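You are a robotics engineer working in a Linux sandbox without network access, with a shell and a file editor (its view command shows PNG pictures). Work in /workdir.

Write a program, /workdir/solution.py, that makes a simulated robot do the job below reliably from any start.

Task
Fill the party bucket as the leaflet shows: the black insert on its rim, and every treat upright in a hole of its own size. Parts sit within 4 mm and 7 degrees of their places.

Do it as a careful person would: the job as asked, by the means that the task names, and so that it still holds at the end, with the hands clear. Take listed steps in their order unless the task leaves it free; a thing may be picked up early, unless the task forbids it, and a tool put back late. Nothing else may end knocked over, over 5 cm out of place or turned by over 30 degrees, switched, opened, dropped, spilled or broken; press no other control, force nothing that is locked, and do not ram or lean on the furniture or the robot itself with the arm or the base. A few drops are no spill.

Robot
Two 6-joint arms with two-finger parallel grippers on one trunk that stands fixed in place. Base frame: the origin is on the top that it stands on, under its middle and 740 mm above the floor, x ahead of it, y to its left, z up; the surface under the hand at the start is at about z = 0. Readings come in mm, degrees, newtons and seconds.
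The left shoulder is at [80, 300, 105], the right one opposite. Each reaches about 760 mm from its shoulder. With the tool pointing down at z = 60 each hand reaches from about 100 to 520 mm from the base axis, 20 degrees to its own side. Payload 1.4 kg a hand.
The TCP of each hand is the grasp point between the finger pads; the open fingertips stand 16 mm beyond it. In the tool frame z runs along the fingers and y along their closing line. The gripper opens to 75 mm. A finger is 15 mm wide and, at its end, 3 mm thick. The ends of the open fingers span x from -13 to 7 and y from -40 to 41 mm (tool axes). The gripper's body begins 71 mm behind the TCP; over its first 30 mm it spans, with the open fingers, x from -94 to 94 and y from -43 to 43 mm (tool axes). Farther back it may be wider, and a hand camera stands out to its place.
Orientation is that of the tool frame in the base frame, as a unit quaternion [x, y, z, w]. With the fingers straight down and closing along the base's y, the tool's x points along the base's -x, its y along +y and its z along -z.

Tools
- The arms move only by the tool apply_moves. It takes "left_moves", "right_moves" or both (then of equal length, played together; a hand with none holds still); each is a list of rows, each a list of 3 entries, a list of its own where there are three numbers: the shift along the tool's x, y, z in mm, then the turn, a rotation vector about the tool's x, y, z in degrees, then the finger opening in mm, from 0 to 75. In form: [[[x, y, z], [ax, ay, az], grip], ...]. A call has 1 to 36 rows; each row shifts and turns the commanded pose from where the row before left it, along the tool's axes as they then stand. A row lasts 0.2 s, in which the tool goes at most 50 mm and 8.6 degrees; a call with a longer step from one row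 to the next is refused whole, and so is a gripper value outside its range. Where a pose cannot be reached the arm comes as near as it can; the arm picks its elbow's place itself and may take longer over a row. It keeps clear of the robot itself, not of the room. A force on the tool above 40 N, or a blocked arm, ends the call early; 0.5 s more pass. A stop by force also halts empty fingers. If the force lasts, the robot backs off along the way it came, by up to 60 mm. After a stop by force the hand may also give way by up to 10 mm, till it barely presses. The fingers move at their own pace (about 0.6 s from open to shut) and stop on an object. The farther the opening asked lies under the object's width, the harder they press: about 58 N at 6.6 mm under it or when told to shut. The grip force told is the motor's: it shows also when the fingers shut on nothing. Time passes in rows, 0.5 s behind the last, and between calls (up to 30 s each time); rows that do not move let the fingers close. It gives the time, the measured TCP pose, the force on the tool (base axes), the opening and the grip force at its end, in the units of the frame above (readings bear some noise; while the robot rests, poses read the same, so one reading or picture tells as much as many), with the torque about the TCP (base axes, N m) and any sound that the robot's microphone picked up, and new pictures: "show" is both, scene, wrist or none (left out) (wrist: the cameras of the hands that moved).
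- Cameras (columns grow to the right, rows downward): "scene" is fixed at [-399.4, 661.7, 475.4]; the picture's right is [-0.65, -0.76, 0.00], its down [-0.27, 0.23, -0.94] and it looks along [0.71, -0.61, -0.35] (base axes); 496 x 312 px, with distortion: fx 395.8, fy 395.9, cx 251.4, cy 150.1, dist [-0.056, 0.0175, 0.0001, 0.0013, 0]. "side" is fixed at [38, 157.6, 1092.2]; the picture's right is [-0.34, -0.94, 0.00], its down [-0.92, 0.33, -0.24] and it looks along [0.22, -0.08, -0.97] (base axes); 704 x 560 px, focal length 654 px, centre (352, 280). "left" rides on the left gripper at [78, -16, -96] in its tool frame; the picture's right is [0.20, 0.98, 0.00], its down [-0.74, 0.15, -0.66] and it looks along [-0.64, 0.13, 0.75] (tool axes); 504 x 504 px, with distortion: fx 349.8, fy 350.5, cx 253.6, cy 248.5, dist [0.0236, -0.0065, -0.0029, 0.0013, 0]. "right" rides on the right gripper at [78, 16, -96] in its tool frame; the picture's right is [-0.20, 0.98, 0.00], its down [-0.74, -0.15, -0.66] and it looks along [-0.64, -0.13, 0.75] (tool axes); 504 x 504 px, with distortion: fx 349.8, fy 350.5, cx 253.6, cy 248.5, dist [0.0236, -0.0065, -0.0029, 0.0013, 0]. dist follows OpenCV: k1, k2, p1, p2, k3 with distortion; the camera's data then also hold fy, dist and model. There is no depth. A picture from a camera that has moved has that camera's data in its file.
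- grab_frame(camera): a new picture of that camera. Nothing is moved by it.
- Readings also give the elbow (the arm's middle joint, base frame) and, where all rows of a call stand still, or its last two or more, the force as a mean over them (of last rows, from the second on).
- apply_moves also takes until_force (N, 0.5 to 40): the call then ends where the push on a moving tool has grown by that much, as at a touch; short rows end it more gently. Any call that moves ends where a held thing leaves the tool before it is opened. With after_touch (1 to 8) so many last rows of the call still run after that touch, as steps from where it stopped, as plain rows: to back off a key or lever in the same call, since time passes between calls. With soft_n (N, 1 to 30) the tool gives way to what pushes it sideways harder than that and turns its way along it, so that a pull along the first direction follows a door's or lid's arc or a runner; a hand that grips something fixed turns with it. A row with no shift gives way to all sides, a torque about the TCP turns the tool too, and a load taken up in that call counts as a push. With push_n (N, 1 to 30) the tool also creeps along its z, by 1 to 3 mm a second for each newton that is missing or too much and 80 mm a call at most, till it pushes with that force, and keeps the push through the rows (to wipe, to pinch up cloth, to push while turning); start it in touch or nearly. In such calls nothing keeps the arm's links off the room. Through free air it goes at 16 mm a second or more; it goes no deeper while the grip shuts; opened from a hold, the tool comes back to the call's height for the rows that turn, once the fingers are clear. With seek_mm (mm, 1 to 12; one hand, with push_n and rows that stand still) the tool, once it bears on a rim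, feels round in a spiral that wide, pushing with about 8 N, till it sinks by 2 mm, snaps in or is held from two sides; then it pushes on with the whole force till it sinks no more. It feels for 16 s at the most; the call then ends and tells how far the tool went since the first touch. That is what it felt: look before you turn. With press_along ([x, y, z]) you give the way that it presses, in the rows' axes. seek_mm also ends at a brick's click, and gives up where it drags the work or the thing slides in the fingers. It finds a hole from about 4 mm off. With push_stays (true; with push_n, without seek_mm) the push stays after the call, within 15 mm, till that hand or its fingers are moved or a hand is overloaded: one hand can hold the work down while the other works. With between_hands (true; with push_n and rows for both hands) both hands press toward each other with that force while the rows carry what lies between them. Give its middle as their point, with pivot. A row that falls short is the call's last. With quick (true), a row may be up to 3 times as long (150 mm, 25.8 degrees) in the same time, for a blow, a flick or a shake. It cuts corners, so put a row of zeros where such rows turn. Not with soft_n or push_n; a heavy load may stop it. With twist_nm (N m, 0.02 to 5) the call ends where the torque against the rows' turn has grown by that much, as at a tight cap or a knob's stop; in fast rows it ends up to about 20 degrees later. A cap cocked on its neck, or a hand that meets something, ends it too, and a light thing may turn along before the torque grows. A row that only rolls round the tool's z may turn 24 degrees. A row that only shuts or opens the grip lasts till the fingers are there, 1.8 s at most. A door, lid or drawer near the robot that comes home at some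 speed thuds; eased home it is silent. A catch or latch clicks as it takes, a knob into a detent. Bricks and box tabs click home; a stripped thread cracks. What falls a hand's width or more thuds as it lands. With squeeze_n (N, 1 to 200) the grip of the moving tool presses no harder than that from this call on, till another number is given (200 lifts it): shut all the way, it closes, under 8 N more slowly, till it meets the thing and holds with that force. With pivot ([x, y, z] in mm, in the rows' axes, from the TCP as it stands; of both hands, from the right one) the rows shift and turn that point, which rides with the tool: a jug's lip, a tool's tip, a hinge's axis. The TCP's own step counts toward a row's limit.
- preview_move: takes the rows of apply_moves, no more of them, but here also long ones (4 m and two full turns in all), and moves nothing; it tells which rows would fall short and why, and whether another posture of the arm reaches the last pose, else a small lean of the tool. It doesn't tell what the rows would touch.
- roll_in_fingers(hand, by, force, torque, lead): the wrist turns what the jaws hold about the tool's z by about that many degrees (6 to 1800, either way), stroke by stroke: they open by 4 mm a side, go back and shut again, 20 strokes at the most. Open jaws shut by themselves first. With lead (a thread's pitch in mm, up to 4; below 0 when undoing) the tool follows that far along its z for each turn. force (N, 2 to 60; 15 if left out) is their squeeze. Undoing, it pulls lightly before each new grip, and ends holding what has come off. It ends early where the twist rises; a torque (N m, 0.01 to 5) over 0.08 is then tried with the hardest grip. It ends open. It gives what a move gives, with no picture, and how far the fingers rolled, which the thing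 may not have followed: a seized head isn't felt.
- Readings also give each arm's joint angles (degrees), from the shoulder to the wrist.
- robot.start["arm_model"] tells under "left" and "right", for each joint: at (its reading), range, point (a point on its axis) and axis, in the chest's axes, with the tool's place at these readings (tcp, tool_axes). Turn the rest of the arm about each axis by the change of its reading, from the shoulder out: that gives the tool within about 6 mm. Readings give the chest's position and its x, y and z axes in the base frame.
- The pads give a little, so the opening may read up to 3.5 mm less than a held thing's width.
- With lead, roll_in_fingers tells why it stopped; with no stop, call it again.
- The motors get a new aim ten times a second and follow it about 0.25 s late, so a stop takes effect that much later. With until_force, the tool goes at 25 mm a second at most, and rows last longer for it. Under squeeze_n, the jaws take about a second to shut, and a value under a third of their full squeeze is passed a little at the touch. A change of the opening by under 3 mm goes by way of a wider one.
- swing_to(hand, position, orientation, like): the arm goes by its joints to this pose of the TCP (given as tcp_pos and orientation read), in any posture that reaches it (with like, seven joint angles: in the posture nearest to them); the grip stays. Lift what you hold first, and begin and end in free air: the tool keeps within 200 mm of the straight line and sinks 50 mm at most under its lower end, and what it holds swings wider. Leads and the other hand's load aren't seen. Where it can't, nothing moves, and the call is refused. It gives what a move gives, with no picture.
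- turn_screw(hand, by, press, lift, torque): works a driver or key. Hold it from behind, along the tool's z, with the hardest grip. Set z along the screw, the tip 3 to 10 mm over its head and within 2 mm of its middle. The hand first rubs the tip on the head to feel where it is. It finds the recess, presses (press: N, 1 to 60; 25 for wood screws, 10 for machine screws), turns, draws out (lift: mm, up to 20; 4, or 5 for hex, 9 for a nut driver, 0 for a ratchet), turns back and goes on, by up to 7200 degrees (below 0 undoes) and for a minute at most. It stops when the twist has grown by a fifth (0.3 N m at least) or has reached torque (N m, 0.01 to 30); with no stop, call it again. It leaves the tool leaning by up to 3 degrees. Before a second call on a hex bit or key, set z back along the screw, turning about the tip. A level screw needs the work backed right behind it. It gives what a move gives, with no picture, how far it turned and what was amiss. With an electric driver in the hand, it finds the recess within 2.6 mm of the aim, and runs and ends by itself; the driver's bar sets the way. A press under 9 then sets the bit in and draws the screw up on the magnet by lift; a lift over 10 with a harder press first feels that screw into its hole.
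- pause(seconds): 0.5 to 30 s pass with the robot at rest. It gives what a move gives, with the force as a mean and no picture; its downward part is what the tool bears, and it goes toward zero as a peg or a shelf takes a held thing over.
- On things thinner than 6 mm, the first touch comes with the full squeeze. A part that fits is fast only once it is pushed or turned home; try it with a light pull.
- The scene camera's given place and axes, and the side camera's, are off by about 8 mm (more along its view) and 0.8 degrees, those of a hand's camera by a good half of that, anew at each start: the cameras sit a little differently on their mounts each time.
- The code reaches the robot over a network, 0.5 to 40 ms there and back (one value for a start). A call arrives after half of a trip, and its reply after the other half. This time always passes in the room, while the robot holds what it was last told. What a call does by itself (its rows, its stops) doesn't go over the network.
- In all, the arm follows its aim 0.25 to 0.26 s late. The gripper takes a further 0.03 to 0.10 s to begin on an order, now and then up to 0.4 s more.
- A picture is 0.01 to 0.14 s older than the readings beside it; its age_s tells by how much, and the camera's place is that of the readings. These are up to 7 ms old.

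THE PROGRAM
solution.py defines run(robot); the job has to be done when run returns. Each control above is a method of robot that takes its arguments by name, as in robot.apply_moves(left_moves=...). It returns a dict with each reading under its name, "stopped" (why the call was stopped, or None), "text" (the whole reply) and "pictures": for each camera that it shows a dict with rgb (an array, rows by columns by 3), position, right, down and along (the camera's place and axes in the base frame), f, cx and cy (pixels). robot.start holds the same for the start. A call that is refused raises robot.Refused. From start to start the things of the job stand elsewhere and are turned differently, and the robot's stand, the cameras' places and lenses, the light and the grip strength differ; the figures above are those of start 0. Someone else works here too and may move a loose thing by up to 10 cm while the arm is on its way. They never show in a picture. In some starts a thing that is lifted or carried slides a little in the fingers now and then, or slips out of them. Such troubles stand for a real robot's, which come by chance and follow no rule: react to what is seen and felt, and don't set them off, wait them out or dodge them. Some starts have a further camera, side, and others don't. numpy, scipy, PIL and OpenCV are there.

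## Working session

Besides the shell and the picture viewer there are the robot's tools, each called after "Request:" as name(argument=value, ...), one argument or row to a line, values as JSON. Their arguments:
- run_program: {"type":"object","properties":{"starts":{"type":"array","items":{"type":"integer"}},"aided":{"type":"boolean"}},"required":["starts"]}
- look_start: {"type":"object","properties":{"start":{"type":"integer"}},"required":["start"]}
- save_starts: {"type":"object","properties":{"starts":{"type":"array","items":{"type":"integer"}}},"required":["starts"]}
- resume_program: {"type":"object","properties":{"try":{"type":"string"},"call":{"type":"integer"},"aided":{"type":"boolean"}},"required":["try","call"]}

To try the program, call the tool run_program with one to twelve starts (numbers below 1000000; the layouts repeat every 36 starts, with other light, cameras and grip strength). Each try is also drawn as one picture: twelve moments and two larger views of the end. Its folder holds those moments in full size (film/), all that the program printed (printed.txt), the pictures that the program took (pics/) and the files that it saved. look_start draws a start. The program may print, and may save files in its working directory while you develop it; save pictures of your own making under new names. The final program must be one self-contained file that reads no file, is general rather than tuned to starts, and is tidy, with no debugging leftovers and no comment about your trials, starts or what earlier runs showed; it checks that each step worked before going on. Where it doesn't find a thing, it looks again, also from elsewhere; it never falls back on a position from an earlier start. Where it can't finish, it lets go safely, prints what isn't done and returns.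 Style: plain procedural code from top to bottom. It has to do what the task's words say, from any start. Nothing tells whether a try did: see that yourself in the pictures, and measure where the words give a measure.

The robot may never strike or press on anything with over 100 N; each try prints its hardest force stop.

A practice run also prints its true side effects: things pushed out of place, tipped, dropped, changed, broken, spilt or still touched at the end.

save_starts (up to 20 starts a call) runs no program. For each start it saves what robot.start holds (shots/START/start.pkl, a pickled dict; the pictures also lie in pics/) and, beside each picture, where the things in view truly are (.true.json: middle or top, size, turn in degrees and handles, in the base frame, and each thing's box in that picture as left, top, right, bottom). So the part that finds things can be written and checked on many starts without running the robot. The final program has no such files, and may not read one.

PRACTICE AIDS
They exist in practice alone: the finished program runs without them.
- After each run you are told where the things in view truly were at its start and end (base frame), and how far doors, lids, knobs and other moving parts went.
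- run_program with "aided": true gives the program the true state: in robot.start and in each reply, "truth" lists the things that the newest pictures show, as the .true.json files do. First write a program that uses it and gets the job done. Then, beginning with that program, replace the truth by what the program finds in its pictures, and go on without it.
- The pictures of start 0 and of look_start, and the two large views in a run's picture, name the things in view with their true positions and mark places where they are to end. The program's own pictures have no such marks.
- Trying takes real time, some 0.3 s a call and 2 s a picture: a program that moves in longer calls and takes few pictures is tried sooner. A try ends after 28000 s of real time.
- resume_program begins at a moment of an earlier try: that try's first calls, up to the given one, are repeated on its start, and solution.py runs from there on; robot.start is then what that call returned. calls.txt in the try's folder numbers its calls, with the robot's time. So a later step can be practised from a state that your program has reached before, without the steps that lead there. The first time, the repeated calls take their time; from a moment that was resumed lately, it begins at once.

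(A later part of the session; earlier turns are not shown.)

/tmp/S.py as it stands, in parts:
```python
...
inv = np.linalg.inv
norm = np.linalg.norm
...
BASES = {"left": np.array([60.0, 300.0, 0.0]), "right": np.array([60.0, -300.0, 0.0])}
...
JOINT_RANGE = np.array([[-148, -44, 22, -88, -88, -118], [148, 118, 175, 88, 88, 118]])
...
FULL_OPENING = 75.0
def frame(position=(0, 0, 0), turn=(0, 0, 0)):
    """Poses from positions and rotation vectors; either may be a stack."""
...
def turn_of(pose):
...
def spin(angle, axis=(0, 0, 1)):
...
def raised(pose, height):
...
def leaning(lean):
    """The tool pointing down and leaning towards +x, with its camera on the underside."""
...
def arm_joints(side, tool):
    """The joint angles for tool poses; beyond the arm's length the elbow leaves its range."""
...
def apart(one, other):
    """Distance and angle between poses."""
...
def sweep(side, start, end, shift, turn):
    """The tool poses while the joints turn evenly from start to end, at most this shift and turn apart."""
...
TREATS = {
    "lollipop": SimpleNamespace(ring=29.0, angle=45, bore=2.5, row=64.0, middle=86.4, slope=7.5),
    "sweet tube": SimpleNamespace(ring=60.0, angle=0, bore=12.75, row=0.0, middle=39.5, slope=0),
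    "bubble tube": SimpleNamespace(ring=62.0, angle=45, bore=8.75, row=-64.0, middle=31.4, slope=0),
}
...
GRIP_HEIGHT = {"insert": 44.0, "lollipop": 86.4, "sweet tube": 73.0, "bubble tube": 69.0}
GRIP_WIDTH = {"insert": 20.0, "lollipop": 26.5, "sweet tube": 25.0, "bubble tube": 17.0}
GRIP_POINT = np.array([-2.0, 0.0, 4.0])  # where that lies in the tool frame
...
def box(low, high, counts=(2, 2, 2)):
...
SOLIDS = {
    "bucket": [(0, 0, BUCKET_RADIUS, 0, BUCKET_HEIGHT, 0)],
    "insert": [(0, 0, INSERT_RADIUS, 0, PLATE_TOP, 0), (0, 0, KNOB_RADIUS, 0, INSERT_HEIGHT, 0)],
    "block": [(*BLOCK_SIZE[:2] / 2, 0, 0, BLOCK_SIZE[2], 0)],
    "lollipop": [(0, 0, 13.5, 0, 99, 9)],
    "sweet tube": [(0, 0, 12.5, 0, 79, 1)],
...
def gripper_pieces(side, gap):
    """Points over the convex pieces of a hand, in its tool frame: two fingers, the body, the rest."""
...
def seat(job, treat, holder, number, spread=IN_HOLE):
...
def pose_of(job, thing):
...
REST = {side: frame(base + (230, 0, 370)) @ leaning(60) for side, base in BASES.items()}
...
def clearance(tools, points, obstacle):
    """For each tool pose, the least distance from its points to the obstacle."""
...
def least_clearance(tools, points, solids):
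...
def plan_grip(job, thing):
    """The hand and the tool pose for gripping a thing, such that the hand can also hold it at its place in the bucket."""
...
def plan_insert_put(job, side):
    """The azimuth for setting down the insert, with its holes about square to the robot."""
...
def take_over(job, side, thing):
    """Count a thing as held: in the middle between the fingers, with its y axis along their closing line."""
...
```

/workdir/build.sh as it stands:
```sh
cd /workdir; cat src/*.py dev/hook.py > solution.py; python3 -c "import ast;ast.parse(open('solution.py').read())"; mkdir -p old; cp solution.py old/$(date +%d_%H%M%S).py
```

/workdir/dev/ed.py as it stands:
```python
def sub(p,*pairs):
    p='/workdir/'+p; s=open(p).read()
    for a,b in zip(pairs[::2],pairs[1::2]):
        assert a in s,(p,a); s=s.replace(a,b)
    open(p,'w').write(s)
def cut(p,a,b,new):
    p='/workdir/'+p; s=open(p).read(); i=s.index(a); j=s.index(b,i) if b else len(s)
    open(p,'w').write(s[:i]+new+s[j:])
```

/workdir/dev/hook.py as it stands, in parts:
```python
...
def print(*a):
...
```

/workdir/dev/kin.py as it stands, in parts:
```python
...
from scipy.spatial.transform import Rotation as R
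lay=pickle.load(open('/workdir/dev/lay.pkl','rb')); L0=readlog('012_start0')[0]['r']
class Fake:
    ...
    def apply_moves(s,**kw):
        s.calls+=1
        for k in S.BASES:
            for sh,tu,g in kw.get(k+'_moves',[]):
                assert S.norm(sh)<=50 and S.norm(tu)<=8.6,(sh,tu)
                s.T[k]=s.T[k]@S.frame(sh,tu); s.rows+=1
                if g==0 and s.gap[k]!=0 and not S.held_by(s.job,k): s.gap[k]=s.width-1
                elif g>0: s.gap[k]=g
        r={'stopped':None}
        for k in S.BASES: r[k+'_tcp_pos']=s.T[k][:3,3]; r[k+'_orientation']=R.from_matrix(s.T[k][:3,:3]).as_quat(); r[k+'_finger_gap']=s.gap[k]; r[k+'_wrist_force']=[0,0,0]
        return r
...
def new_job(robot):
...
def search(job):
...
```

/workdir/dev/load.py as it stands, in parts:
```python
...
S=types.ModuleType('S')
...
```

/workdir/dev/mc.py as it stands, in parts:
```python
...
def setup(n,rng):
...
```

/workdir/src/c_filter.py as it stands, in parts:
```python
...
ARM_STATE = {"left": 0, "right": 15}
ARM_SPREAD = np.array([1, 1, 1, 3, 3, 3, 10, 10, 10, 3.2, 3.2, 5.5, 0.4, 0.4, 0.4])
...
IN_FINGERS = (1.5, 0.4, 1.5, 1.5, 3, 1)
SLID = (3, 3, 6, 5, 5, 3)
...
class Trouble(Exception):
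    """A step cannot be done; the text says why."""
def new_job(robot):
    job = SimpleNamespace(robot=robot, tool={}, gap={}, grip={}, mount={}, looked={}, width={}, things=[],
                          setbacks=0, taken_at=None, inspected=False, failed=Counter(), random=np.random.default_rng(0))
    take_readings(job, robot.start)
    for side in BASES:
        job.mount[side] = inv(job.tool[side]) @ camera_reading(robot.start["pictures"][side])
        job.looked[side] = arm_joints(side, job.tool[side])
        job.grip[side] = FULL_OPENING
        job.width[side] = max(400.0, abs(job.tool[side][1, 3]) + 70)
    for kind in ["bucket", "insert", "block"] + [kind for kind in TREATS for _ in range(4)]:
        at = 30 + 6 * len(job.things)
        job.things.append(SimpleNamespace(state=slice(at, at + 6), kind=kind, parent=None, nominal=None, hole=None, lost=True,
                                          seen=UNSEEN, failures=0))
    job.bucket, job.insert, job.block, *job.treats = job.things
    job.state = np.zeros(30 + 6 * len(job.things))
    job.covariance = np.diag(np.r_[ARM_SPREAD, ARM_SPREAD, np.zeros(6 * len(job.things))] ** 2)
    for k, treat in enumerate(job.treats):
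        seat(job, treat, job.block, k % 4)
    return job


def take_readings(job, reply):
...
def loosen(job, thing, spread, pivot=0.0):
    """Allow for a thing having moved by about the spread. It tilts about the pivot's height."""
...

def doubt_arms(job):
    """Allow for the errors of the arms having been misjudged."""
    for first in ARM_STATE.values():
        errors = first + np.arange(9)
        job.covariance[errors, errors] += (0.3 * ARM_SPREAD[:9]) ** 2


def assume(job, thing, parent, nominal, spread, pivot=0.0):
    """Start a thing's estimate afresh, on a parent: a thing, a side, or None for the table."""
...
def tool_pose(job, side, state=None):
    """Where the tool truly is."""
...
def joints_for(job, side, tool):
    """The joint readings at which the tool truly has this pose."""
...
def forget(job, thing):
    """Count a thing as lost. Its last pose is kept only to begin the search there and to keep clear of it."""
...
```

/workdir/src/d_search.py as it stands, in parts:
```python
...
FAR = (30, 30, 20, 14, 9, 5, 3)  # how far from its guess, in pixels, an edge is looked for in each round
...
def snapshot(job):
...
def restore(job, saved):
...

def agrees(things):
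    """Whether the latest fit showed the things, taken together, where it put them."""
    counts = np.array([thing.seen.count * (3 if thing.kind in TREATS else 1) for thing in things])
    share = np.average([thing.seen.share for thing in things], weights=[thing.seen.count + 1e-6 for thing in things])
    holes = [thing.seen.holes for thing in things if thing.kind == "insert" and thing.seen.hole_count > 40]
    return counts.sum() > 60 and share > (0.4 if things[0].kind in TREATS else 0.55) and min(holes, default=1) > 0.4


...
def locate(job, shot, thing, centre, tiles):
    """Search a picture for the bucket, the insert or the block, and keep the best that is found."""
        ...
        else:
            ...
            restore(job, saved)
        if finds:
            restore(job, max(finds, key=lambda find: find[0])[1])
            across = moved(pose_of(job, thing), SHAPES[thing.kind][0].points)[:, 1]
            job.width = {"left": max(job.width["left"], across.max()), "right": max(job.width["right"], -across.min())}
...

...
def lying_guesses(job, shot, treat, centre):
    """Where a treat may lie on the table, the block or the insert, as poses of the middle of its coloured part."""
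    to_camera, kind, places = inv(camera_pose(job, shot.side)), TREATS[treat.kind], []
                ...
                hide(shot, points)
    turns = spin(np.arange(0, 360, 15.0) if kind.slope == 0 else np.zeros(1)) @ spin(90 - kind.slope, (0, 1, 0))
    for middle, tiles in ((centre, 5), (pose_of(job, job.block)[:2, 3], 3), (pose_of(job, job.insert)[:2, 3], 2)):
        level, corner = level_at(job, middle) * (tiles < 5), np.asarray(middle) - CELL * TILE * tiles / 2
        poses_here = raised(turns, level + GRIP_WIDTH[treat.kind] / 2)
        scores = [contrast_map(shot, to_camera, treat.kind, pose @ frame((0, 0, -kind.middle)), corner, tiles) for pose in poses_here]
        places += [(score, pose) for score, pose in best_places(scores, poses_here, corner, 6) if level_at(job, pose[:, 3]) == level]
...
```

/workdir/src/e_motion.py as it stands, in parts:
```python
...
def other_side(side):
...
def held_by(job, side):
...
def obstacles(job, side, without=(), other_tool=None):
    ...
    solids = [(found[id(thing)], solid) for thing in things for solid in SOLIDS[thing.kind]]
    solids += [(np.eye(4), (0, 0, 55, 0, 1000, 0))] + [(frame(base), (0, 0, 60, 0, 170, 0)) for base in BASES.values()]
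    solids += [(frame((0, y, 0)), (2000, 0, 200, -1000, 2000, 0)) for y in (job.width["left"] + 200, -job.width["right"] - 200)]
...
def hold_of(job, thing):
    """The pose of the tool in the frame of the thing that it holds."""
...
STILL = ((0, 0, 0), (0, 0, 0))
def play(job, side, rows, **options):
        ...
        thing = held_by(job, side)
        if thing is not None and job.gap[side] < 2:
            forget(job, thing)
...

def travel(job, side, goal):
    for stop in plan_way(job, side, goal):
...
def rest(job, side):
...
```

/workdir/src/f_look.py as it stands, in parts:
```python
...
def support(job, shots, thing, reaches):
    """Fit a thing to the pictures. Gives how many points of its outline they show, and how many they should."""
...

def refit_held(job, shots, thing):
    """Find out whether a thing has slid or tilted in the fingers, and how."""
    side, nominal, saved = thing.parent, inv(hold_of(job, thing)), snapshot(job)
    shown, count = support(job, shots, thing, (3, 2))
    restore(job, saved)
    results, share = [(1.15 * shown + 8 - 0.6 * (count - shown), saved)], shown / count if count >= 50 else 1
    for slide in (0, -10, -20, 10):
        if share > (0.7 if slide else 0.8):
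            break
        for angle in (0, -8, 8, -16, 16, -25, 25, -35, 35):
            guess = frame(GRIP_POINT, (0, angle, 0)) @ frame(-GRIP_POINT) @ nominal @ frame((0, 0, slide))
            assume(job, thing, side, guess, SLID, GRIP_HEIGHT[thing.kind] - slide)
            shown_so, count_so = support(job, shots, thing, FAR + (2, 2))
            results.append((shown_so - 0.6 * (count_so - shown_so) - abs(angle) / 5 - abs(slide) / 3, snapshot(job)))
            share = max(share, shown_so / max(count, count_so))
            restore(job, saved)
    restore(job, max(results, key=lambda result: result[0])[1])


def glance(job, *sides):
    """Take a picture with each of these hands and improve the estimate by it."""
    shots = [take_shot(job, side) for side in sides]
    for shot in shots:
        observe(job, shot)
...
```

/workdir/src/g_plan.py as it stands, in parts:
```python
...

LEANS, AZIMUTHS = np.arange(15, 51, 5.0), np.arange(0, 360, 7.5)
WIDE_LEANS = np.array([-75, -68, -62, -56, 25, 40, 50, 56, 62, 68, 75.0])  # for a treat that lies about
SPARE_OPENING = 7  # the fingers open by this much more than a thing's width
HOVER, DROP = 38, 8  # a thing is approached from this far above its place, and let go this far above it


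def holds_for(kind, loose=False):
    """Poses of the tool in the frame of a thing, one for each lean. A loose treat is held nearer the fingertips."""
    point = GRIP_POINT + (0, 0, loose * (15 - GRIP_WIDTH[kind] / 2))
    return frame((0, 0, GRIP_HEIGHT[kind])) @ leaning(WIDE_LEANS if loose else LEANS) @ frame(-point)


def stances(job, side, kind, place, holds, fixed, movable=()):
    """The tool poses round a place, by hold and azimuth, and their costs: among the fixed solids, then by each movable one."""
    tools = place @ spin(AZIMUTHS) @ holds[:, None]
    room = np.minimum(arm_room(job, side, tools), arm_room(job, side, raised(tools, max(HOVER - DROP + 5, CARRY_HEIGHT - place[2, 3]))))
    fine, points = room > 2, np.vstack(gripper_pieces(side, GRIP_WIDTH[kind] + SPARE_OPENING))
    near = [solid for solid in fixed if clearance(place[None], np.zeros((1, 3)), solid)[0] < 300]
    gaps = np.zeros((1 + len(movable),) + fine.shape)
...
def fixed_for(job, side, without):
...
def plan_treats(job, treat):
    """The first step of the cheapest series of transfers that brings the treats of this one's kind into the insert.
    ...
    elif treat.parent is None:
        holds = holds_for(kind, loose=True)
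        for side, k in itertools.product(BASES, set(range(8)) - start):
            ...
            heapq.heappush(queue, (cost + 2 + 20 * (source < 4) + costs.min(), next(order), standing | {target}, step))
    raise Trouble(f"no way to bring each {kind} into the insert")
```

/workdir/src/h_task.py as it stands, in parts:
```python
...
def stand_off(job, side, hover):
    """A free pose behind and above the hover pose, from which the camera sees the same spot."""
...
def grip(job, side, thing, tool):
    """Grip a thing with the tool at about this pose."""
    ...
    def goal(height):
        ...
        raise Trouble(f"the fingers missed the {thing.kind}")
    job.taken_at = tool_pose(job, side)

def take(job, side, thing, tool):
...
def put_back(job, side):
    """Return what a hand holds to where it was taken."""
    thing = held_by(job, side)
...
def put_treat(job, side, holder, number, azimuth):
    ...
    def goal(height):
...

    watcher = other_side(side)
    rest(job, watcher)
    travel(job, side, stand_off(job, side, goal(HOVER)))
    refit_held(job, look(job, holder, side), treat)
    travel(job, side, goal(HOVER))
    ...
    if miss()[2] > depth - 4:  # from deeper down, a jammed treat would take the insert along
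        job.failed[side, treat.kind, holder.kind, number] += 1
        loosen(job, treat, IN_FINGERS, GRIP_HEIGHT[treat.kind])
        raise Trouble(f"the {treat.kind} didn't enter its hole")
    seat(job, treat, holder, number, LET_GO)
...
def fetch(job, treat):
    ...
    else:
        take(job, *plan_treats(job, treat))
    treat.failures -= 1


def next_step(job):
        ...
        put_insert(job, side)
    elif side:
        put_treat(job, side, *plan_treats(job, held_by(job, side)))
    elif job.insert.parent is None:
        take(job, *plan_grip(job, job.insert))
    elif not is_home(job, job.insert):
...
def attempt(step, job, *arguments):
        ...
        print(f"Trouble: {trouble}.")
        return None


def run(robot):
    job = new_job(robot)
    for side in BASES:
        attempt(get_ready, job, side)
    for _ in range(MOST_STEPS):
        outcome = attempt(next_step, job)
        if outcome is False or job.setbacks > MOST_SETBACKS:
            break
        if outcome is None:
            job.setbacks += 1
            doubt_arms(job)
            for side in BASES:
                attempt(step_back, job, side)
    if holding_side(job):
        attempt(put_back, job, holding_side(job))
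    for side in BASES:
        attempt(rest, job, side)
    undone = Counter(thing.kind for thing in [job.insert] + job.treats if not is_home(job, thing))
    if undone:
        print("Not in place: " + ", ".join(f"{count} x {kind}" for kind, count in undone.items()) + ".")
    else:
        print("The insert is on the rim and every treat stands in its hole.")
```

```bash
cd /workdir/dev && cat mc.py; cat > /tmp/e3.py <<'EOF'
import sys; sys.path.insert(0,'/workdir/dev')
from ed import *
sub('src/c_filter.py',
'job = SimpleNamespace(robot=robot, tool={}, gap={},','job = SimpleNamespace(robot=robot, tool={}, aim={}, gap={},',
'''        job.grip[side] = FULL_OPENING
''','''        job.aim[side], job.grip[side] = job.tool[side], FULL_OPENING
''')
sub('src/e_motion.py','(0, 0, 60, 0, 170, 0)) for base','(0, 0, 68, 0, 170, 0)) for base')
cut('src/e_motion.py','STILL = ','def travel','''STILL = np.eye(4)
MOST_LEAD = 15  # a commanded pose that lies farther than this from the measured one means that the hand is pressing


def play(job, side, steps, **options):
    """Play steps of the commanded pose at the hand's present grip, in as many calls as they need."""
    for first in range(0, len(steps), 36):
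        batch = steps[first:first + 36]
        rows = [[step[:3, 3].tolist(), turn_of(step).tolist(), float(job.grip[side])] for step in batch]
        try:
            reply = take_readings(job, job.robot.apply_moves(**{side + "_moves": rows}, **options))
        except job.robot.Refused as refusal:
            raise Trouble(f"a move of the {side} hand was refused: {refusal}") from refusal
        cut_short = reply["stopped"] or "out of reach" in reply["text"]
        job.aim[side] = job.tool[side] if cut_short else functools.reduce(np.matmul, batch, job.aim[side])
        thing = held_by(job, side)
        if thing is not None and job.gap[side] < GRIP_WIDTH[thing.kind] - 8:
            forget(job, thing)
            raise Trouble(f"the {thing.kind} has left the fingers")
        if reply["stopped"]:
            raise Trouble(f"the {side} hand was stopped: {reply['stopped']}")
    return reply


def set_grip(job, side, opening, **options):
    if opening != job.grip[side]:
        job.grip[side] = opening
        play(job, side, [STILL] * 3, **options)


def steps_between(side, start, end, length):
    way = sweep(side, start, end, length, 6)
    return inv(way[:-1]) @ way[1:]


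def move(job, side, goal, step):
    """Command the step from the measured pose to the goal, so that a steady sag does no harm.

    Gives whether the hand has followed freely. If it hasn't, its push has been taken back.
    """
    joints = np.array([arm_joints(side, job.tool[side]), joints_for(job, side, goal)])
    beyond = np.maximum(JOINT_RANGE[0] - joints, joints - JOINT_RANGE[1]).max(1)
    if beyond[1] > max(beyond[0], 0) + 3:
        raise Trouble(f"the goal is out of the {side} hand's reach")
    play(job, side, steps_between(side, *joints, step))
    if apart(job.aim[side], job.tool[side])[0] < MOST_LEAD:
        return True
    play(job, side, steps_between(side, *arm_joints(side, np.array([job.aim[side], job.tool[side]])), 8))
    job.aim[side] = job.tool[side]
    return False


def go(job, side, goal, step=30):
    if not move(job, side, goal, step):
        raise Trouble(f"the {side} hand has met something")
    if apart(tool_pose(job, side), goal)[0] > 25:
        raise Trouble(f"the {side} hand fell short of its goal")


def settle(job, side, goal, point, tolerance):
    """Go to the goal and correct what friction leaves over, till a point of the tool is there within the tolerance."""
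    for _ in range(6):
        go(job, side, goal, 8)
        miss = norm(((tool_pose(job, side) - goal)[:3] @ np.r_[point, 1]) * (1, 1, 0.4))
        if miss < tolerance:
            return
    if miss > 3:
        raise Trouble(f"the {side} hand doesn't come to its goal")


def lower(job, side, goal):
    """Go down to the goal, or till the hand presses on something. Friction may eat a whole step."""
    for _ in range(4):
        if not move(job, side, goal, 4) or (tool_pose(job, side) - goal)[2, 3] < 2.5:
            return


''')
cut('src/f_look.py','def refit_held','def glance','''def refit_held(job, shots, thing):
    """Find out whether a thing has slid or tilted in the fingers. Only a clear change that fits well is kept."""
    side, nominal, saved = thing.parent, inv(hold_of(job, thing)), snapshot(job)
    shown, count = support(job, shots, thing, (3, 2))
    restore(job, saved)
    finds = []
    for slide in (0, -10, -20, 10):
        if finds or count < 50 or shown > (0.7 if slide else 0.8) * count:
            break
        for angle in (0, -8, 8, -16, 16, -25, 25, -35, 35):
            guess = frame(GRIP_POINT, (0, angle, 0)) @ frame(-GRIP_POINT) @ nominal @ frame((0, 0, slide))
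            assume(job, thing, side, guess, SLID, GRIP_HEIGHT[thing.kind] - slide)
            shown_so, count_so = support(job, shots, thing, FAR + (2, 2))
            if shown_so > max(0.72 * count_so, 1.15 * shown + 8):
                finds.append((shown_so - 0.6 * (count_so - shown_so) - abs(angle) / 5, snapshot(job)))
            restore(job, saved)
    if finds:
        keep_best(job, finds)
        if apart(nominal, inv(hold_of(job, thing)))[0] < 2.5:
            restore(job, saved)


''')
sub('src/d_search.py',
'''def agrees(things):''','''def keep_best(job, finds):
    """Restore the best of several (worth, snapshot) pairs."""
    restore(job, max(finds, key=lambda find: find[0])[1])


def agrees(things):''',
'''            restore(job, max(finds, key=lambda find: find[0])[1])
            across''','''            keep_best(job, finds)
            across''',
'''    if finds:
        restore(job, max(finds, key=lambda find: find[0])[1])
''','''    if finds:
        keep_best(job, finds)
''',
'''    """Where a treat may lie on the table, the block or the insert, as poses of the middle of its coloured part."""''',
'''    """Where a treat may lie or stand on the table, the block or the insert, as poses of its coloured part's middle."""''',
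'''    turns = spin(np.arange(0, 360, 15.0) if kind.slope == 0 else np.zeros(1)) @ spin(90 - kind.slope, (0, 1, 0))
''','''    stable = frame((0, 0, GRIP_WIDTH[treat.kind] / 2), (0, 90 - kind.slope, 0))[None]
    if treat.kind != "lollipop":  # a tube looks different from each direction, and may land on its foot
        stable = np.vstack([spin(np.arange(0, 360, 15.0)) @ stable, frame([(0, 0, kind.middle)])])
''',
'''        poses_here = raised(turns, level + GRIP_WIDTH[treat.kind] / 2)
''','''        poses_here = raised(stable, level)
''')
sub('src/h_task.py',
'''    watcher = other_side(side)
    rest(job, watcher)
    travel(job, side, stand_off(job, side, goal(HOVER)))
''','''    job.tried[side, treat.kind, holder.kind, number] += 1
    watcher = other_side(side)
    rest(job, watcher)
    travel(job, side, stand_off(job, side, goal(HOVER)))
''',
'''        job.failed[side, treat.kind, holder.kind, number] += 1
        loosen(job, treat, IN_FINGERS, GRIP_HEIGHT[treat.kind])
''','',
'''            doubt_arms(job)
''','''            doubt_hands(job)
''')
sub('src/g_plan.py','job.failed[','job.tried[')
sub('src/c_filter.py','failed=Counter()','tried=Counter()',
'''def doubt_arms(job):
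    """Allow for the errors of the arms having been misjudged."""
    for first in ARM_STATE.values():
        errors = first + np.arange(9)
        job.covariance[errors, errors] += (0.3 * ARM_SPREAD[:9]) ** 2
''','''def doubt_hands(job):
    """Allow for the errors of the arms, and the place of a thing in the fingers, having been misjudged."""
    for first in ARM_STATE.values():
        errors = first + np.arange(9)
        job.covariance[errors, errors] += (0.3 * ARM_SPREAD[:9]) ** 2
    for thing in job.things:
        if thing.parent in ("left", "right"):
            loosen(job, thing, IN_FINGERS, GRIP_HEIGHT[thing.kind])
''')
EOF
python3 /tmp/e3.py; export OMP_NUM_THREADS=1 OPENBLAS_NUM_THREADS=1; python3 lt.py 024_start145 296 330 | cut -c1-220
```

```text
# mc.py seed count : kinematic trials with a treat lying somewhere
from kin import *
def setup(n,rng):
    f=Fake(); f.lay=lay[n]; job=S.new_job(f); search(job)
    for s in S.BASES: f.T[s]=S.REST[s].copy(); job.tool[s]=S.REST[s].copy()
    job.spare=S.pose_of(job,job.insert)
    S.assume(job,job.insert,job.bucket,S.frame((0,0,S.INSERT_SEAT),(0,0,rng.uniform(0,90))),S.ON_RIM)
    k=rng.integers(12)
    for i in range(k): S.seat(job,job.treats[i],job.insert,i%4)
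    t=job.treats[k]; kind=S.TREATS[t.kind]; a=S.pose_of(job,t)[:2,3]; b=S.pose_of(job,job.bucket)[:2,3]
    while True:
        p=a+(b-a)*rng.uniform(0,1)**2+rng.normal(0,60,2); lev=S.level_at(job,p)
        P=S.frame((*p,lev+S.GRIP_WIDTH[t.kind]/2),(0,0,rng.uniform(0,360)))@S.spin(90-kind.slope,(0,1,0))@S.frame((0,0,-kind.middle))
        ax=S.moved(P,np.array([[0,0,z] for z in np.linspace(5,S.GRIP_HEIGHT[t.kind],8)]))
        if any(S.level_at(job,q)!=lev for q in ax[2:]): continue
        sol=[(S.pose_of(job,o),s) for o in job.things if o is not t for s in S.SOLIDS[o.kind]]
        if S.least_clearance(np.eye(4)[None],ax,sol)[0]>(4 if t.kind=='lollipop' else S.GRIP_WIDTH[t.kind]/2-1) and p[0]>90: break
    S.assume(job,t,None,P,np.zeros(6)); return f,job,t,k,p,lev,P
if __name__=='__main__':
  rng=np.random.default_rng(int(sys.argv[1]))
  for i in range(int(sys.argv[2])):
    n=rng.choice(list(lay)); f,job,t,k,p,lev,P=setup(n,rng); res=''
    try:
        side,_,tool=S.plan_treats(job,t); res=f'{side} lean {np.degrees(np.arccos(-tool[2,2])):.0f} '
        S.take(job,side,t,tool); res+='taken '; pl=S.plan_treats(job,t); res+=pl[0].kind; S.put_treat(job,side,*pl); res+=' OK'
    except S.Trouble as e: res+=' '+str(e)
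    print(n,k,t.kind,p.round(),lev,'head dir',round(np.degrees(np.arctan2(P[1,2],P[0,2]))),res,flush=True)
300 l glance ['h60:0.00/0', 'h41:0.10/0', 'h36:0.00/0', 'h33:0.00/0', 'h30:0.00/0', 'l63:0.98/0', 'l50:0.66/1', 'l52:0.71/1', 'l62:0.39/0'] FOUND None [277.23  17.91  39.83] 5.2
302 l glance buc33:0.91 ins39:1.00 blo166:0.91 swe71:0.08
307 r glance ['h53:0.04/1', 'h56:0.00/0', 'h59:0.00/0', 'h0:0.00/0', 'h0:0.00/0', 'l71:0.93/0', 'l62:0.23/0', 'l71:0.41/1', 'l63:0.25/0'] FOUND None [276.05  18.68  44.17] 5.4
309 r glance ['h43:0.00/0', 'h33:0.06/1', 'h33:0.09/1', 'h19:0.05/0', 'h0:0.00/0', 'l0:0.00/0', 'l30:0.50/1', 'l18:0.44/1', 'l0:0.00/0']  4.6
312 l glance ['h62:0.00/0', 'h0:0.00/0', 'h0:0.00/0', 'h0:0.00/0', 'h0:0.00/0', 'l12:0.58/1', 'l11:0.55/0', 'l0:0.00/0', 'l0:0.00/0']  3.8
314 l glance ['h49:0.00/0', 'h0:0.00/0', 'h0:0.00/0', 'h0:0.00/0', 'h0:0.00/0', 'l0:0.00/0', 'l45:0.91/0', 'l0:0.00/0', 'l36:0.42/0'] FOUND None [277.8   18.79  39.3 ] 4.5
316 l glance ['h0:0.00/0', 'h48:0.00/0', 'h45:0.02/0', 'h40:0.07/1', 'h37:0.00/0', 'l69:0.93/0', 'l67:0.28/0', 'l64:0.27/1', 'l19:0.00/0'] FOUND None [278.22  18.8   36.37] 6.0
319 r glance ['h50:0.06/1', 'h0:0.00/0', 'h0:0.00/0', 'h0:0.00/0', 'h0:0.00/0']  3.2
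322 l glance ['h0:0.00/0', 'h0:0.00/0', 'h0:0.00/0', 'h0:0.00/0', 'h0:0.00/0', 'l78:0.97/0', 'l69:0.65/2', 'l69:0.64/2', 'l74:0.39/1'] FOUND None [278.94  18.6   39.36] 5.8
324 l glance buc96:0.83 ins30:1.00 blo132:0.89 swe82:0.23
326 l glance ['h0:0.00/0', 'h52:0.00/0', 'h47:0.00/0', 'h44:0.11/0', 'h40:0.00/0', 'l43:0.23/0', 'l22:0.00/0', 'l47:0.13/1', 'l58:0.34/0']  5.2
329 r glance ['h0:0.00/0', 'h41:0.07/2', 'h53:0.02/0', 'h57:0.00/0', 'h63:0.00/0', 'l42:0.36/0', 'l31:0.26/0', 'l38:0.92/0', 'l33:0.39/1'] FOUND None [274.04  22.59  40.2 ] 4.9
```

```bash
cd /workdir/dev && cat > /tmp/e4.py <<'EOF'
import sys; sys.path.insert(0,'/workdir/dev')
from ed import *
cut('src/g_plan.py','LEANS, AZIMUTHS','def stances','''LEANS, AZIMUTHS = np.arange(15, 51, 5.0), np.arange(0, 360, 7.5)
WIDE_LEANS = np.array([-75, -68, -62, -56, 25, 40, 50, 56, 62, 68, 75.0])  # for standing up a treat that lies about
CROSS_LEANS = np.r_[-150:-29:15, 30:151:15]  # for laying it down elsewhere
SPARE_OPENING = 7  # the fingers open by this much more than a thing's width
HOVER, DROP = 38, 8  # a thing is approached from this far above its place, and let go this far above it


def holds_for(kind):
    """Poses of the tool in the frame of a standing thing, one for each lean."""
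    return frame((0, 0, GRIP_HEIGHT[kind])) @ leaning(LEANS) @ frame(-GRIP_POINT)


def tip_holds(kind, leans, height):
    """The same for a lying treat, which has to be held nearer the fingertips."""
    return frame((0, 0, height)) @ leaning(leans) @ frame(-GRIP_POINT - (0, 0, 15 - GRIP_WIDTH[kind] / 2))


''')
sub('src/g_plan.py','holds = holds_for(kind, loose=True)','holds = tip_holds(kind, WIDE_LEANS, GRIP_HEIGHT[kind])',
'''    raise Trouble(f"no way to bring each {kind} into the insert")
''','''    return None


def plan_turn(job, treat):
    """For a treat that can't be stood up as it lies: the hand, and its poses for taking it and for laying it down better."""
    kind, here, options = treat.kind, pose_of(job, treat), []
    holds = np.vstack([tip_holds(kind, CROSS_LEANS, height) for height in {GRIP_HEIGHT[kind], TREATS[kind].middle}])
    next_holds, axis = tip_holds(kind, np.array([56, 62.0]), GRIP_HEIGHT[kind]), box((0, 0, 0), (0, 0, 90), (1, 1, 6))
    x, y, _ = here[:3] @ (0, 0, TREATS[kind].middle, 1)
    spots = [job.cleared] + [(x + dx, y + dy, 0) for dx, dy in itertools.product((-50, 0), (-50, 0, 50))]
    lying = frame((0, 0, GRIP_WIDTH[kind] / 2 + 1), (0, 90 - TREATS[kind].slope, 0)) @ frame((0, 0, -TREATS[kind].middle))
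    places = (frame(spots)[:, None] @ spin(np.arange(0, 360, 30.0)) @ lying).reshape(-1, 4, 4)
    for side in BASES:
        fixed = fixed_for(job, side, [treat])
        tools, picks = stances(job, side, kind, here, holds, fixed)
        fine = np.isfinite(picks[0]).any(1)
        for place in places[least_clearance(places, axis, fixed[:-1]) > 25] if fine.any() else ():
            afterwards = stances(job, side, kind, place, next_holds, fixed)[1].min()
            if afterwards < np.inf:
                put_tools, puts = stances(job, side, kind, place, holds[fine], fixed)
                costs = picks[0, fine].min(1) + puts[0].min(1)
                k = costs.argmin()
                options.append((costs[k] + afterwards, side, tools[fine][k, picks[0, fine][k].argmin()], put_tools[k, puts[0, k].argmin()]))
    cost, *plan = min(options, key=lambda option: option[0], default=(np.inf,))
    if cost == np.inf:
        raise Trouble(f"no hand can take up the lying {kind}")
    return plan
''')
EOF
python3 /tmp/e4.py; cat > mc3.py <<'EOF'
from mc import *
rng=np.random.default_rng(int(sys.argv[1]))
for i in range(int(sys.argv[2])):
    n=rng.choice(list(lay)); f,job,t,k,p,lev,P=setup(n,rng); job.cleared=job.spare[:3,3]
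    if S.plan_treats(job,t): print('direct',flush=True); continue
    t0=time.time()
    try:
        side,a,b=S.plan_turn(job,t); Q=b@S.inv(a)@P; S.assume(job,t,None,Q,np.zeros(6)); h=(S.inv(P)@a)[2,3]
        res=f'{side} h{h:.0f} to {(Q[:3]@(0,0,S.TREATS[t.kind].middle,1)).round()} '+('TURNED' if S.plan_treats(job,t) else 'USELESS')
    except S.Trouble as e: res='NONE'
    print(n,k,t.kind,p.round(),lev,'bucket',round(S.norm(p-S.pose_of(job,job.bucket)[:2,3])),res,round(time.time()-t0),flush=True)
EOF
export OMP_NUM_THREADS=1 OPENBLAS_NUM_THREADS=1; (timeout 550 python3 mc3.py 1 60 > /tmp/m1.txt 2>&1 &) ; timeout 550 python3 mc3.py 2 60 > /tmp/m2.txt 2>&1; sleep 15; cat /tmp/m1.txt /tmp/m2.txt | grep -c direct;  cat /tmp/m1.txt /tmp/m2.txt | grep -v direct
```

```text
77
10 6 sweet tube [377.  21.] 0.0 bucket 146 left h69 to [377.  71.  14.] TURNED 2
25 6 sweet tube [287.  22.] 0.0 bucket 139 right h35 to [287.  22.  13.] TURNED 2
16 1 lollipop [360.  42.] 0.0 bucket 111 NONE 0
22 10 bubble tube [ 195. -296.] 0.0 bucket 169 right h27 to [185.  62.  10.] TURNED 2
6 8 bubble tube [262.   7.] 0.0 bucket 138 NONE 0
16 0 lollipop [293.  40.] 0.0 bucket 101 NONE 0
13 0 lollipop [323.  26.] 0.0 bucket 95 NONE 0
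12 9 bubble tube [ 182. -186.] 0.0 bucket 154 left h36 to [198. 139.  10.] TURNED 2
15 9 bubble tube [ 316. -335.] 26.0 bucket 230 right h29 to [177. 132.  10.] TURNED 2
24 3 lollipop [ 497. -244.] 0.0 bucket 420 right h84 to [ 497. -194.   14.] TURNED 2
17 8 bubble tube [ 159. -267.] 0.0 bucket 142 right h33 to [211.  60.  10.] TURNED 2
9 6 sweet tube [286. 102.] 147.0 bucket 60 NONE 0
/tmp/S.py:1279: RuntimeWarning: invalid value encountered in arccos
  lean = np.degrees(np.arccos(-tools[..., 2, 2]))
20 4 sweet tube [402.  51.] 0.0 bucket 163 left h75 to [270. 390.  14.] TURNED 3
22 10 bubble tube [ 244. -357.] 26.0 bucket 215 right h33 to [185.  62.  10.] TURNED 2
15 10 bubble tube [ 270. -338.] 26.0 bucket 236 right h29 to [177. 132.  10.] TURNED 2
12 1 lollipop [ 393. -157.] 0.0 bucket 134 NONE 0
28 4 sweet tube [255.   6.] 26.0 bucket 127 NONE 0
20 4 sweet tube [420.  16.] 0.0 bucket 197 right h37 to [420.  66.  14.] TURNED 2
7 0 lollipop [293.  11.] 0.0 bucket 115 NONE 0
29 3 lollipop [182. 127.] 0.0 bucket 113 NONE 0
12 4 sweet tube [ 208. -139.] 0.0 bucket 103 NONE 0
9 0 lollipop [366.  31.] 0.0 bucket 119 NONE 0
1 4 sweet tube [410. -28.] 0.0 bucket 175 right h75 to [410. -28.  14.] TURNED 2
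29 8 bubble tube [240. 220.] 0.0 bucket 110 left h28 to [190. 220.   9.] TURNED 2
21 4 sweet tube [ 360. -225.] 147.0 bucket 68 right h68 to [208.  84.  13.] TURNED 2
33 3 lollipop [142. 291.] 0.0 bucket 388 NONE 0
30 11 bubble tube [ 108. -303.] 0.0 bucket 478 NONE 0
12 0 lollipop [ 396. -209.] 0.0 bucket 173 right h88 to [198. 139.  14.] TURNED 1
/tmp/S.py:1279: RuntimeWarning: invalid value encountered in arccos
  lean = np.degrees(np.arccos(-tools[..., 2, 2]))
27 11 bubble tube [123. -73.] 0.0 bucket 242 right h31 to [  73. -123.   10.] TURNED 2
15 2 lollipop [ 470. -450.] 0.0 bucket 382 NONE 0
20 0 lollipop [249. 263.] 0.0 bucket 132 NONE 0
9 10 bubble tube [359.  84.] 147.0 bucket 67 NONE 0
25 0 lollipop [ 438. -121.] 26.0 bucket 291 NONE 0
29 11 bubble tube [373.  45.] 0.0 bucket 112 NONE 0
5 2 lollipop [298.  80.] 147.0 bucket 47 NONE 0
24 1 lollipop [398. -92.] 26.0 bucket 240 left h82 to [269. 354.  14.] TURNED 1
21 9 bubble tube [ 405. -371.] 26.0 bucket 210 right h29 to [208.  84.  10.] TURNED 1
33 4 sweet tube [174.   2.] 0.0 bucket 101 NONE 0
25 8 bubble tube [420.  69.] 0.0 bucket 118 NONE 0
5 5 sweet tube [230. -64.] 26.0 bucket 188 left h75 to [334. 400.  13.] TURNED 3
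35 0 lollipop [349.  35.] 0.0 bucket 120 NONE 0
2 5 sweet tube [304.  54.] 147.0 bucket 72 NONE 0
5 5 sweet tube [335. 110.] 147.0 bucket 65 NONE 0
```

```bash
cd /workdir/dev && cat > /tmp/e5.py <<'EOF'
import sys; sys.path.insert(0,'/workdir/dev')
from ed import *
sub('src/e_motion.py','job.gap[side] < GRIP_WIDTH[thing.kind] - 8','job.gap[side] < 2')
sub('src/g_plan.py','np.arccos(-tools[..., 2, 2])','np.arccos(np.clip(-tools[..., 2, 2], -1, 1))')
sub('src/c_filter.py','taken_at=None,','put_back_at=None, cleared=None,')
sub('src/h_task.py','job.taken_at','job.put_back_at',
'''    """Return what a hand holds to where it was taken."""''','''    """Set down what a hand holds: where it was taken, unless a better place has been chosen."""''',
'''    else:
        take(job, *plan_treats(job, treat))
    treat.failures -= 1
''','''    elif plan := plan_treats(job, treat):
        take(job, *plan)
    elif treat.parent is None:
        side, tool, better = plan_turn(job, treat)
        take(job, side, treat, tool)
        job.put_back_at = better
    else:
        raise Trouble(f"no way to bring each {treat.kind} into the insert")
    treat.failures -= 1
''',
'''    elif side:
        put_treat(job, side, *plan_treats(job, held_by(job, side)))
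    elif job.insert.parent is None:
''','''    elif side and (plan := plan_treats(job, held_by(job, side))):
        put_treat(job, side, *plan)
    elif side:
        put_back(job, side)
    elif job.insert.parent is None:
        job.cleared = pose_of(job, job.insert)[:3, 3]
''',
'''    thing = held_by(job, side)
    rest(job, other_side(side))
    travel(job, side, raised(job.put_back_at, HOVER))
''','''    thing = held_by(job, side)
    thing.failures += 1
    rest(job, other_side(side))
    travel(job, side, raised(job.put_back_at, HOVER))
''')
sub('dev/kin.py',"r={'stopped':None}","r={'stopped':None,'text':''}")
EOF
python3 /tmp/e5.py; export OMP_NUM_THREADS=1 OPENBLAS_NUM_THREADS=1; (timeout 570 python3 kin.py 0 1 2 3 4 5 6 7 9 10 11 12 13 14 > /tmp/k1.txt 2>&1 &) ; timeout 570 python3 kin.py 15 16 17 18 19 20 21 22 23 24 25 26 27 28 > /tmp/k2.txt 2>&1; sleep 5; cat /tmp/k1.txt /tmp/k2.txt | cut -c1-200
```

```text
0 12 calls 271 rows 1388 stops 2 slow 0.7 cpu 41 li25 ll30 ll40 rl40 ll35 ls30 ls30 ls25 ls40 lb30 lb25 rb35 lb35
1 12 calls 267 rows 1406 stops 3 slow 0.7 cpu 37 li25 ll30 ll35 rl40 ll30 ls30 ls25 ls30 rs35 lb40 lb40 lb30 rb40
2 12 calls 276 rows 1414 stops 3 slow 1.8 cpu 42 li25 ll35 rl45 ll40 ll30 ls30 rs35 ls30 ls35 lb40 rb45 lb30 lb30
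3 12 calls 265 rows 1438 stops 2 slow 0.7 cpu 39 li25 ll30 rl40 ll30 ll30 ls30 ls25 ls35 ls30 lb40 lb25 rb40 lb30
4 12 calls 271 rows 1430 stops 3 slow 3.2 cpu 44 li25 ll35 ll30 rl40 rl40 ls30 rs35 ls25 ls35 lb40 lb25 lb30 rb45
5 12 calls 272 rows 1456 stops 3 slow 2.5 cpu 39 li25 ll35 ll40 ll30 ll30 ls30 ls25 ls30 ls35 lb25 lb40 lb35 rb35
6 12 calls 274 rows 1476 stops 2 slow 0.7 cpu 39 li25 ll30 rl40 ll45 ll35 ls30 ls25 ls35 rs40 rb35 lb35 lb45 lb25
7 12 calls 272 rows 1385 stops 3 slow 2.2 cpu 41 li25 ll35 ll30 rl40 ll30 ls30 ls25 rs35 ls35 rb35 lb25 lb35 lb40
9 12 calls 266 rows 1444 stops 3 slow 1.0 cpu 37 li25 ll35 ll40 ll30 ll30 ls30 ls30 ls25 ls35 lb25 lb30 rb40 lb35
10 12 calls 286 rows 1373 stops 4 slow 6.1 cpu 50 li25 rl35 ll30 rl35 rl35 ls25 rs35 rs30 ls35 lb35 lb25 rb30 rb35
11 12 calls 267 rows 1407 stops 2 slow 0.6 cpu 37 li25 ll45 ll30 rl40 ll35 ls25 ls30 ls35 rs40 rb40 lb25 lb40 lb40
12 12 calls 276 rows 1454 stops 3 slow 1.7 cpu 39 ri25 rl30 rl30 rl50 rl30 rs30 rs30 rs25 rs50 lb50 rb30 rb25 rb50
13 12 calls 273 rows 1386 stops 3 slow 0.8 cpu 37 li25 rl45 rl40 ll40 ll35 ls30 ls30 rs35 ls35 rb35 lb35 lb25 lb50
15 12 calls 272 rows 1479 stops 3 slow 0.7 cpu 39 ri25 rl30 rl30 rl50 rl30 rs30 rs30 rs25 rs50 rb35 rb25 lb50 rb50
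16 12 calls 269 rows 1431 stops 3 slow 0.5 cpu 37 li25 ll35 rl40 ll30 ll30 ls25 ls35 ls30 ls30 lb40 rb40 lb25 lb30
17 12 calls 274 rows 1537 stops 3 slow 2.0 cpu 42 ri25 rl30 rl35 rl50 rl35 rs30 rs25 rs30 rs50 rb30 rb45 rb35 rb25
18 12 calls 270 rows 1484 stops 3 slow 1.7 cpu 40 ri25 rl35 rl30 rl50 rl25 rs30 rs25 rs30 rs40 rb35 rb25 rb35 rb35
19 12 calls 265 rows 1456 stops 3 slow 0.7 cpu 35 li25 ll40 ll30 rl45 ll35 ls35 ls30 ls25 ls40 lb40 lb25 rb45 lb40
20 12 calls 265 rows 1362 stops 2 slow 1.3 cpu 35 li25 ll35 ll30 rl40 rl40 ls25 rs35 ls35 ls30 lb40 rb35 lb25 lb35
21 12 calls 267 rows 1504 stops 3 slow 2.1 cpu 37 ri25 rl35 rl30 rl50 rl30 rs30 rs30 rs25 rs50 rb30 rb25 rb35 rb50
22 12 calls 276 rows 1476 stops 3 slow 1.1 cpu 38 ri25 rl30 rl30 rl50 rl35 rs30 rs30 rs45 rs25 rb25 rb40 rb25 rb35
23 12 calls 273 rows 1440 stops 2 slow 0.6 cpu 36 li25 ll35 rl40 ll30 ll30 ls30 ls35 ls25 rs30 lb25 lb40 rb40 lb30
24 12 calls 271 rows 1409 stops 2 slow 0.5 cpu 37 li25 ll30 ll40 rl40 ll35 ls30 ls25 ls35 rs40 lb25 rb40 lb35 lb45
25 12 calls 266 rows 1417 stops 2 slow 0.5 cpu 33 li25 ll45 ll45 rl50 rl50 ls30 ls40 rs40 ls35 lb35 lb25 rb40 lb40
26 12 calls 265 rows 1458 stops 3 slow 1.1 cpu 36 li25 ll30 ll45 ll35 ll30 ls30 ls25 ls30 ls40 lb35 lb25 rb35 lb50
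27 12 calls 275 rows 1396 stops 3 slow 0.8 cpu 37 li25 ll30 ll35 rl35 ll25 ls30 ls25 ls25 rs35 lb25 rb35 lb40 rb50
28 12 calls 273 rows 1341 stops 3 slow 1.2 cpu 39 li25 ll40 ll30 rl40 ll35 ls30 ls25 ls35 rs35 rb35 lb25 lb40 lb30
```

```bash
cd /workdir/dev && cat > shift.py <<'EOF'
# shift.py seed count : planning only, with one thing shifted
from kin import *
import copy
def trial(l):
    f=Fake(); f.lay=l; job=S.new_job(f); search(job)
    for s in S.BASES: f.T[s]=S.REST[s].copy(); job.tool[s]=S.REST[s].copy()
    try:
        side,_,tool=S.plan_grip(job,job.insert); job.tool[side]=tool; S.take_over(job,side,job.insert); az=S.plan_insert_put(job,side)
    except S.Trouble as e: return str(e)
    gap=S.clearance(tool[None],np.vstack(S.gripper_pieces(side,27)),(S.frame(S.BASES[side]),(0,0,60,0,170,0)))[0]
    S.assume(job,job.insert,job.bucket,S.frame((0,0,S.INSERT_SEAT),(0,0,az)),S.ON_RIM); job.tool[side]=S.REST[side].copy(); n=0
    while (todo:=[t for t in job.treats if t.parent is not job.insert]) and n<30:
        n+=1; p=S.plan_treats(job,todo[0])
        if not p: return f'gap {gap:.0f} no way {todo[0].kind} {len(todo)}'
        side,t,tool=p; job.tool[side]=tool; S.take_over(job,side,t); p=S.plan_treats(job,t)
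        if not p: return f'no way held {t.kind}'
        S.seat(job,t,p[0],p[1]); job.tool[side]=S.REST[side].copy()
    return f'gap {gap:.0f} OK {n}'
if __name__=='__main__':
  rng=np.random.default_rng(int(sys.argv[1]))
  for i in range(int(sys.argv[2])):
    while True:
        n=rng.choice(list(lay)); l=copy.deepcopy(lay[n]); w=rng.choice(['bucket','insert','block']); a=rng.uniform(0,6.3); d=rng.uniform(50,100)*np.array([np.cos(a),np.sin(a)])
        l[w]=np.array(l[w],float)+d; B=(S.frame((*l['block'],0),(0,0,l['byaw'])),S.SOLIDS['block'][0]); c=lambda p:S.clearance(S.frame((*p,10))[None],np.zeros((1,3)),B)[0]
        if S.norm(np.subtract(l['bucket'],l['insert']))>178 and c(l['bucket'])>80 and c(l['insert'])>92 and all(S.norm(np.array(l[k])-b[:2])>160 for k in('bucket','insert') for b in S.BASES.values()) and min(c(b[:2]) for b in list(S.BASES.values())+[np.zeros(3)])>55: break
    print(n,w,d.round(),np.round(l[w]),trial(l),flush=True)
EOF
export OMP_NUM_THREADS=1 OPENBLAS_NUM_THREADS=1; (timeout 560 python3 shift.py 1 60 > /tmp/k1.txt 2>&1 &) ; timeout 560 python3 shift.py 2 60 > /tmp/k2.txt 2>&1; sleep 5; cat /tmp/k1.txt /tmp/k2.txt | wc -l;  cat /tmp/k1.txt /tmp/k2.txt | grep -v "OK 12"; cat /tmp/k1.txt /tmp/k2.txt | grep -o "gap [0-9-]*" | sort -k2 -n | head -5
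```

```text
47
12 block [-71.  37.] [ 225. -271.] gap 255 no way bubble tube 4
gap 17
gap 18
gap 18
gap 18
gap 19
```

```bash
cd /workdir && sh build.sh
```

```text
(no output)
```

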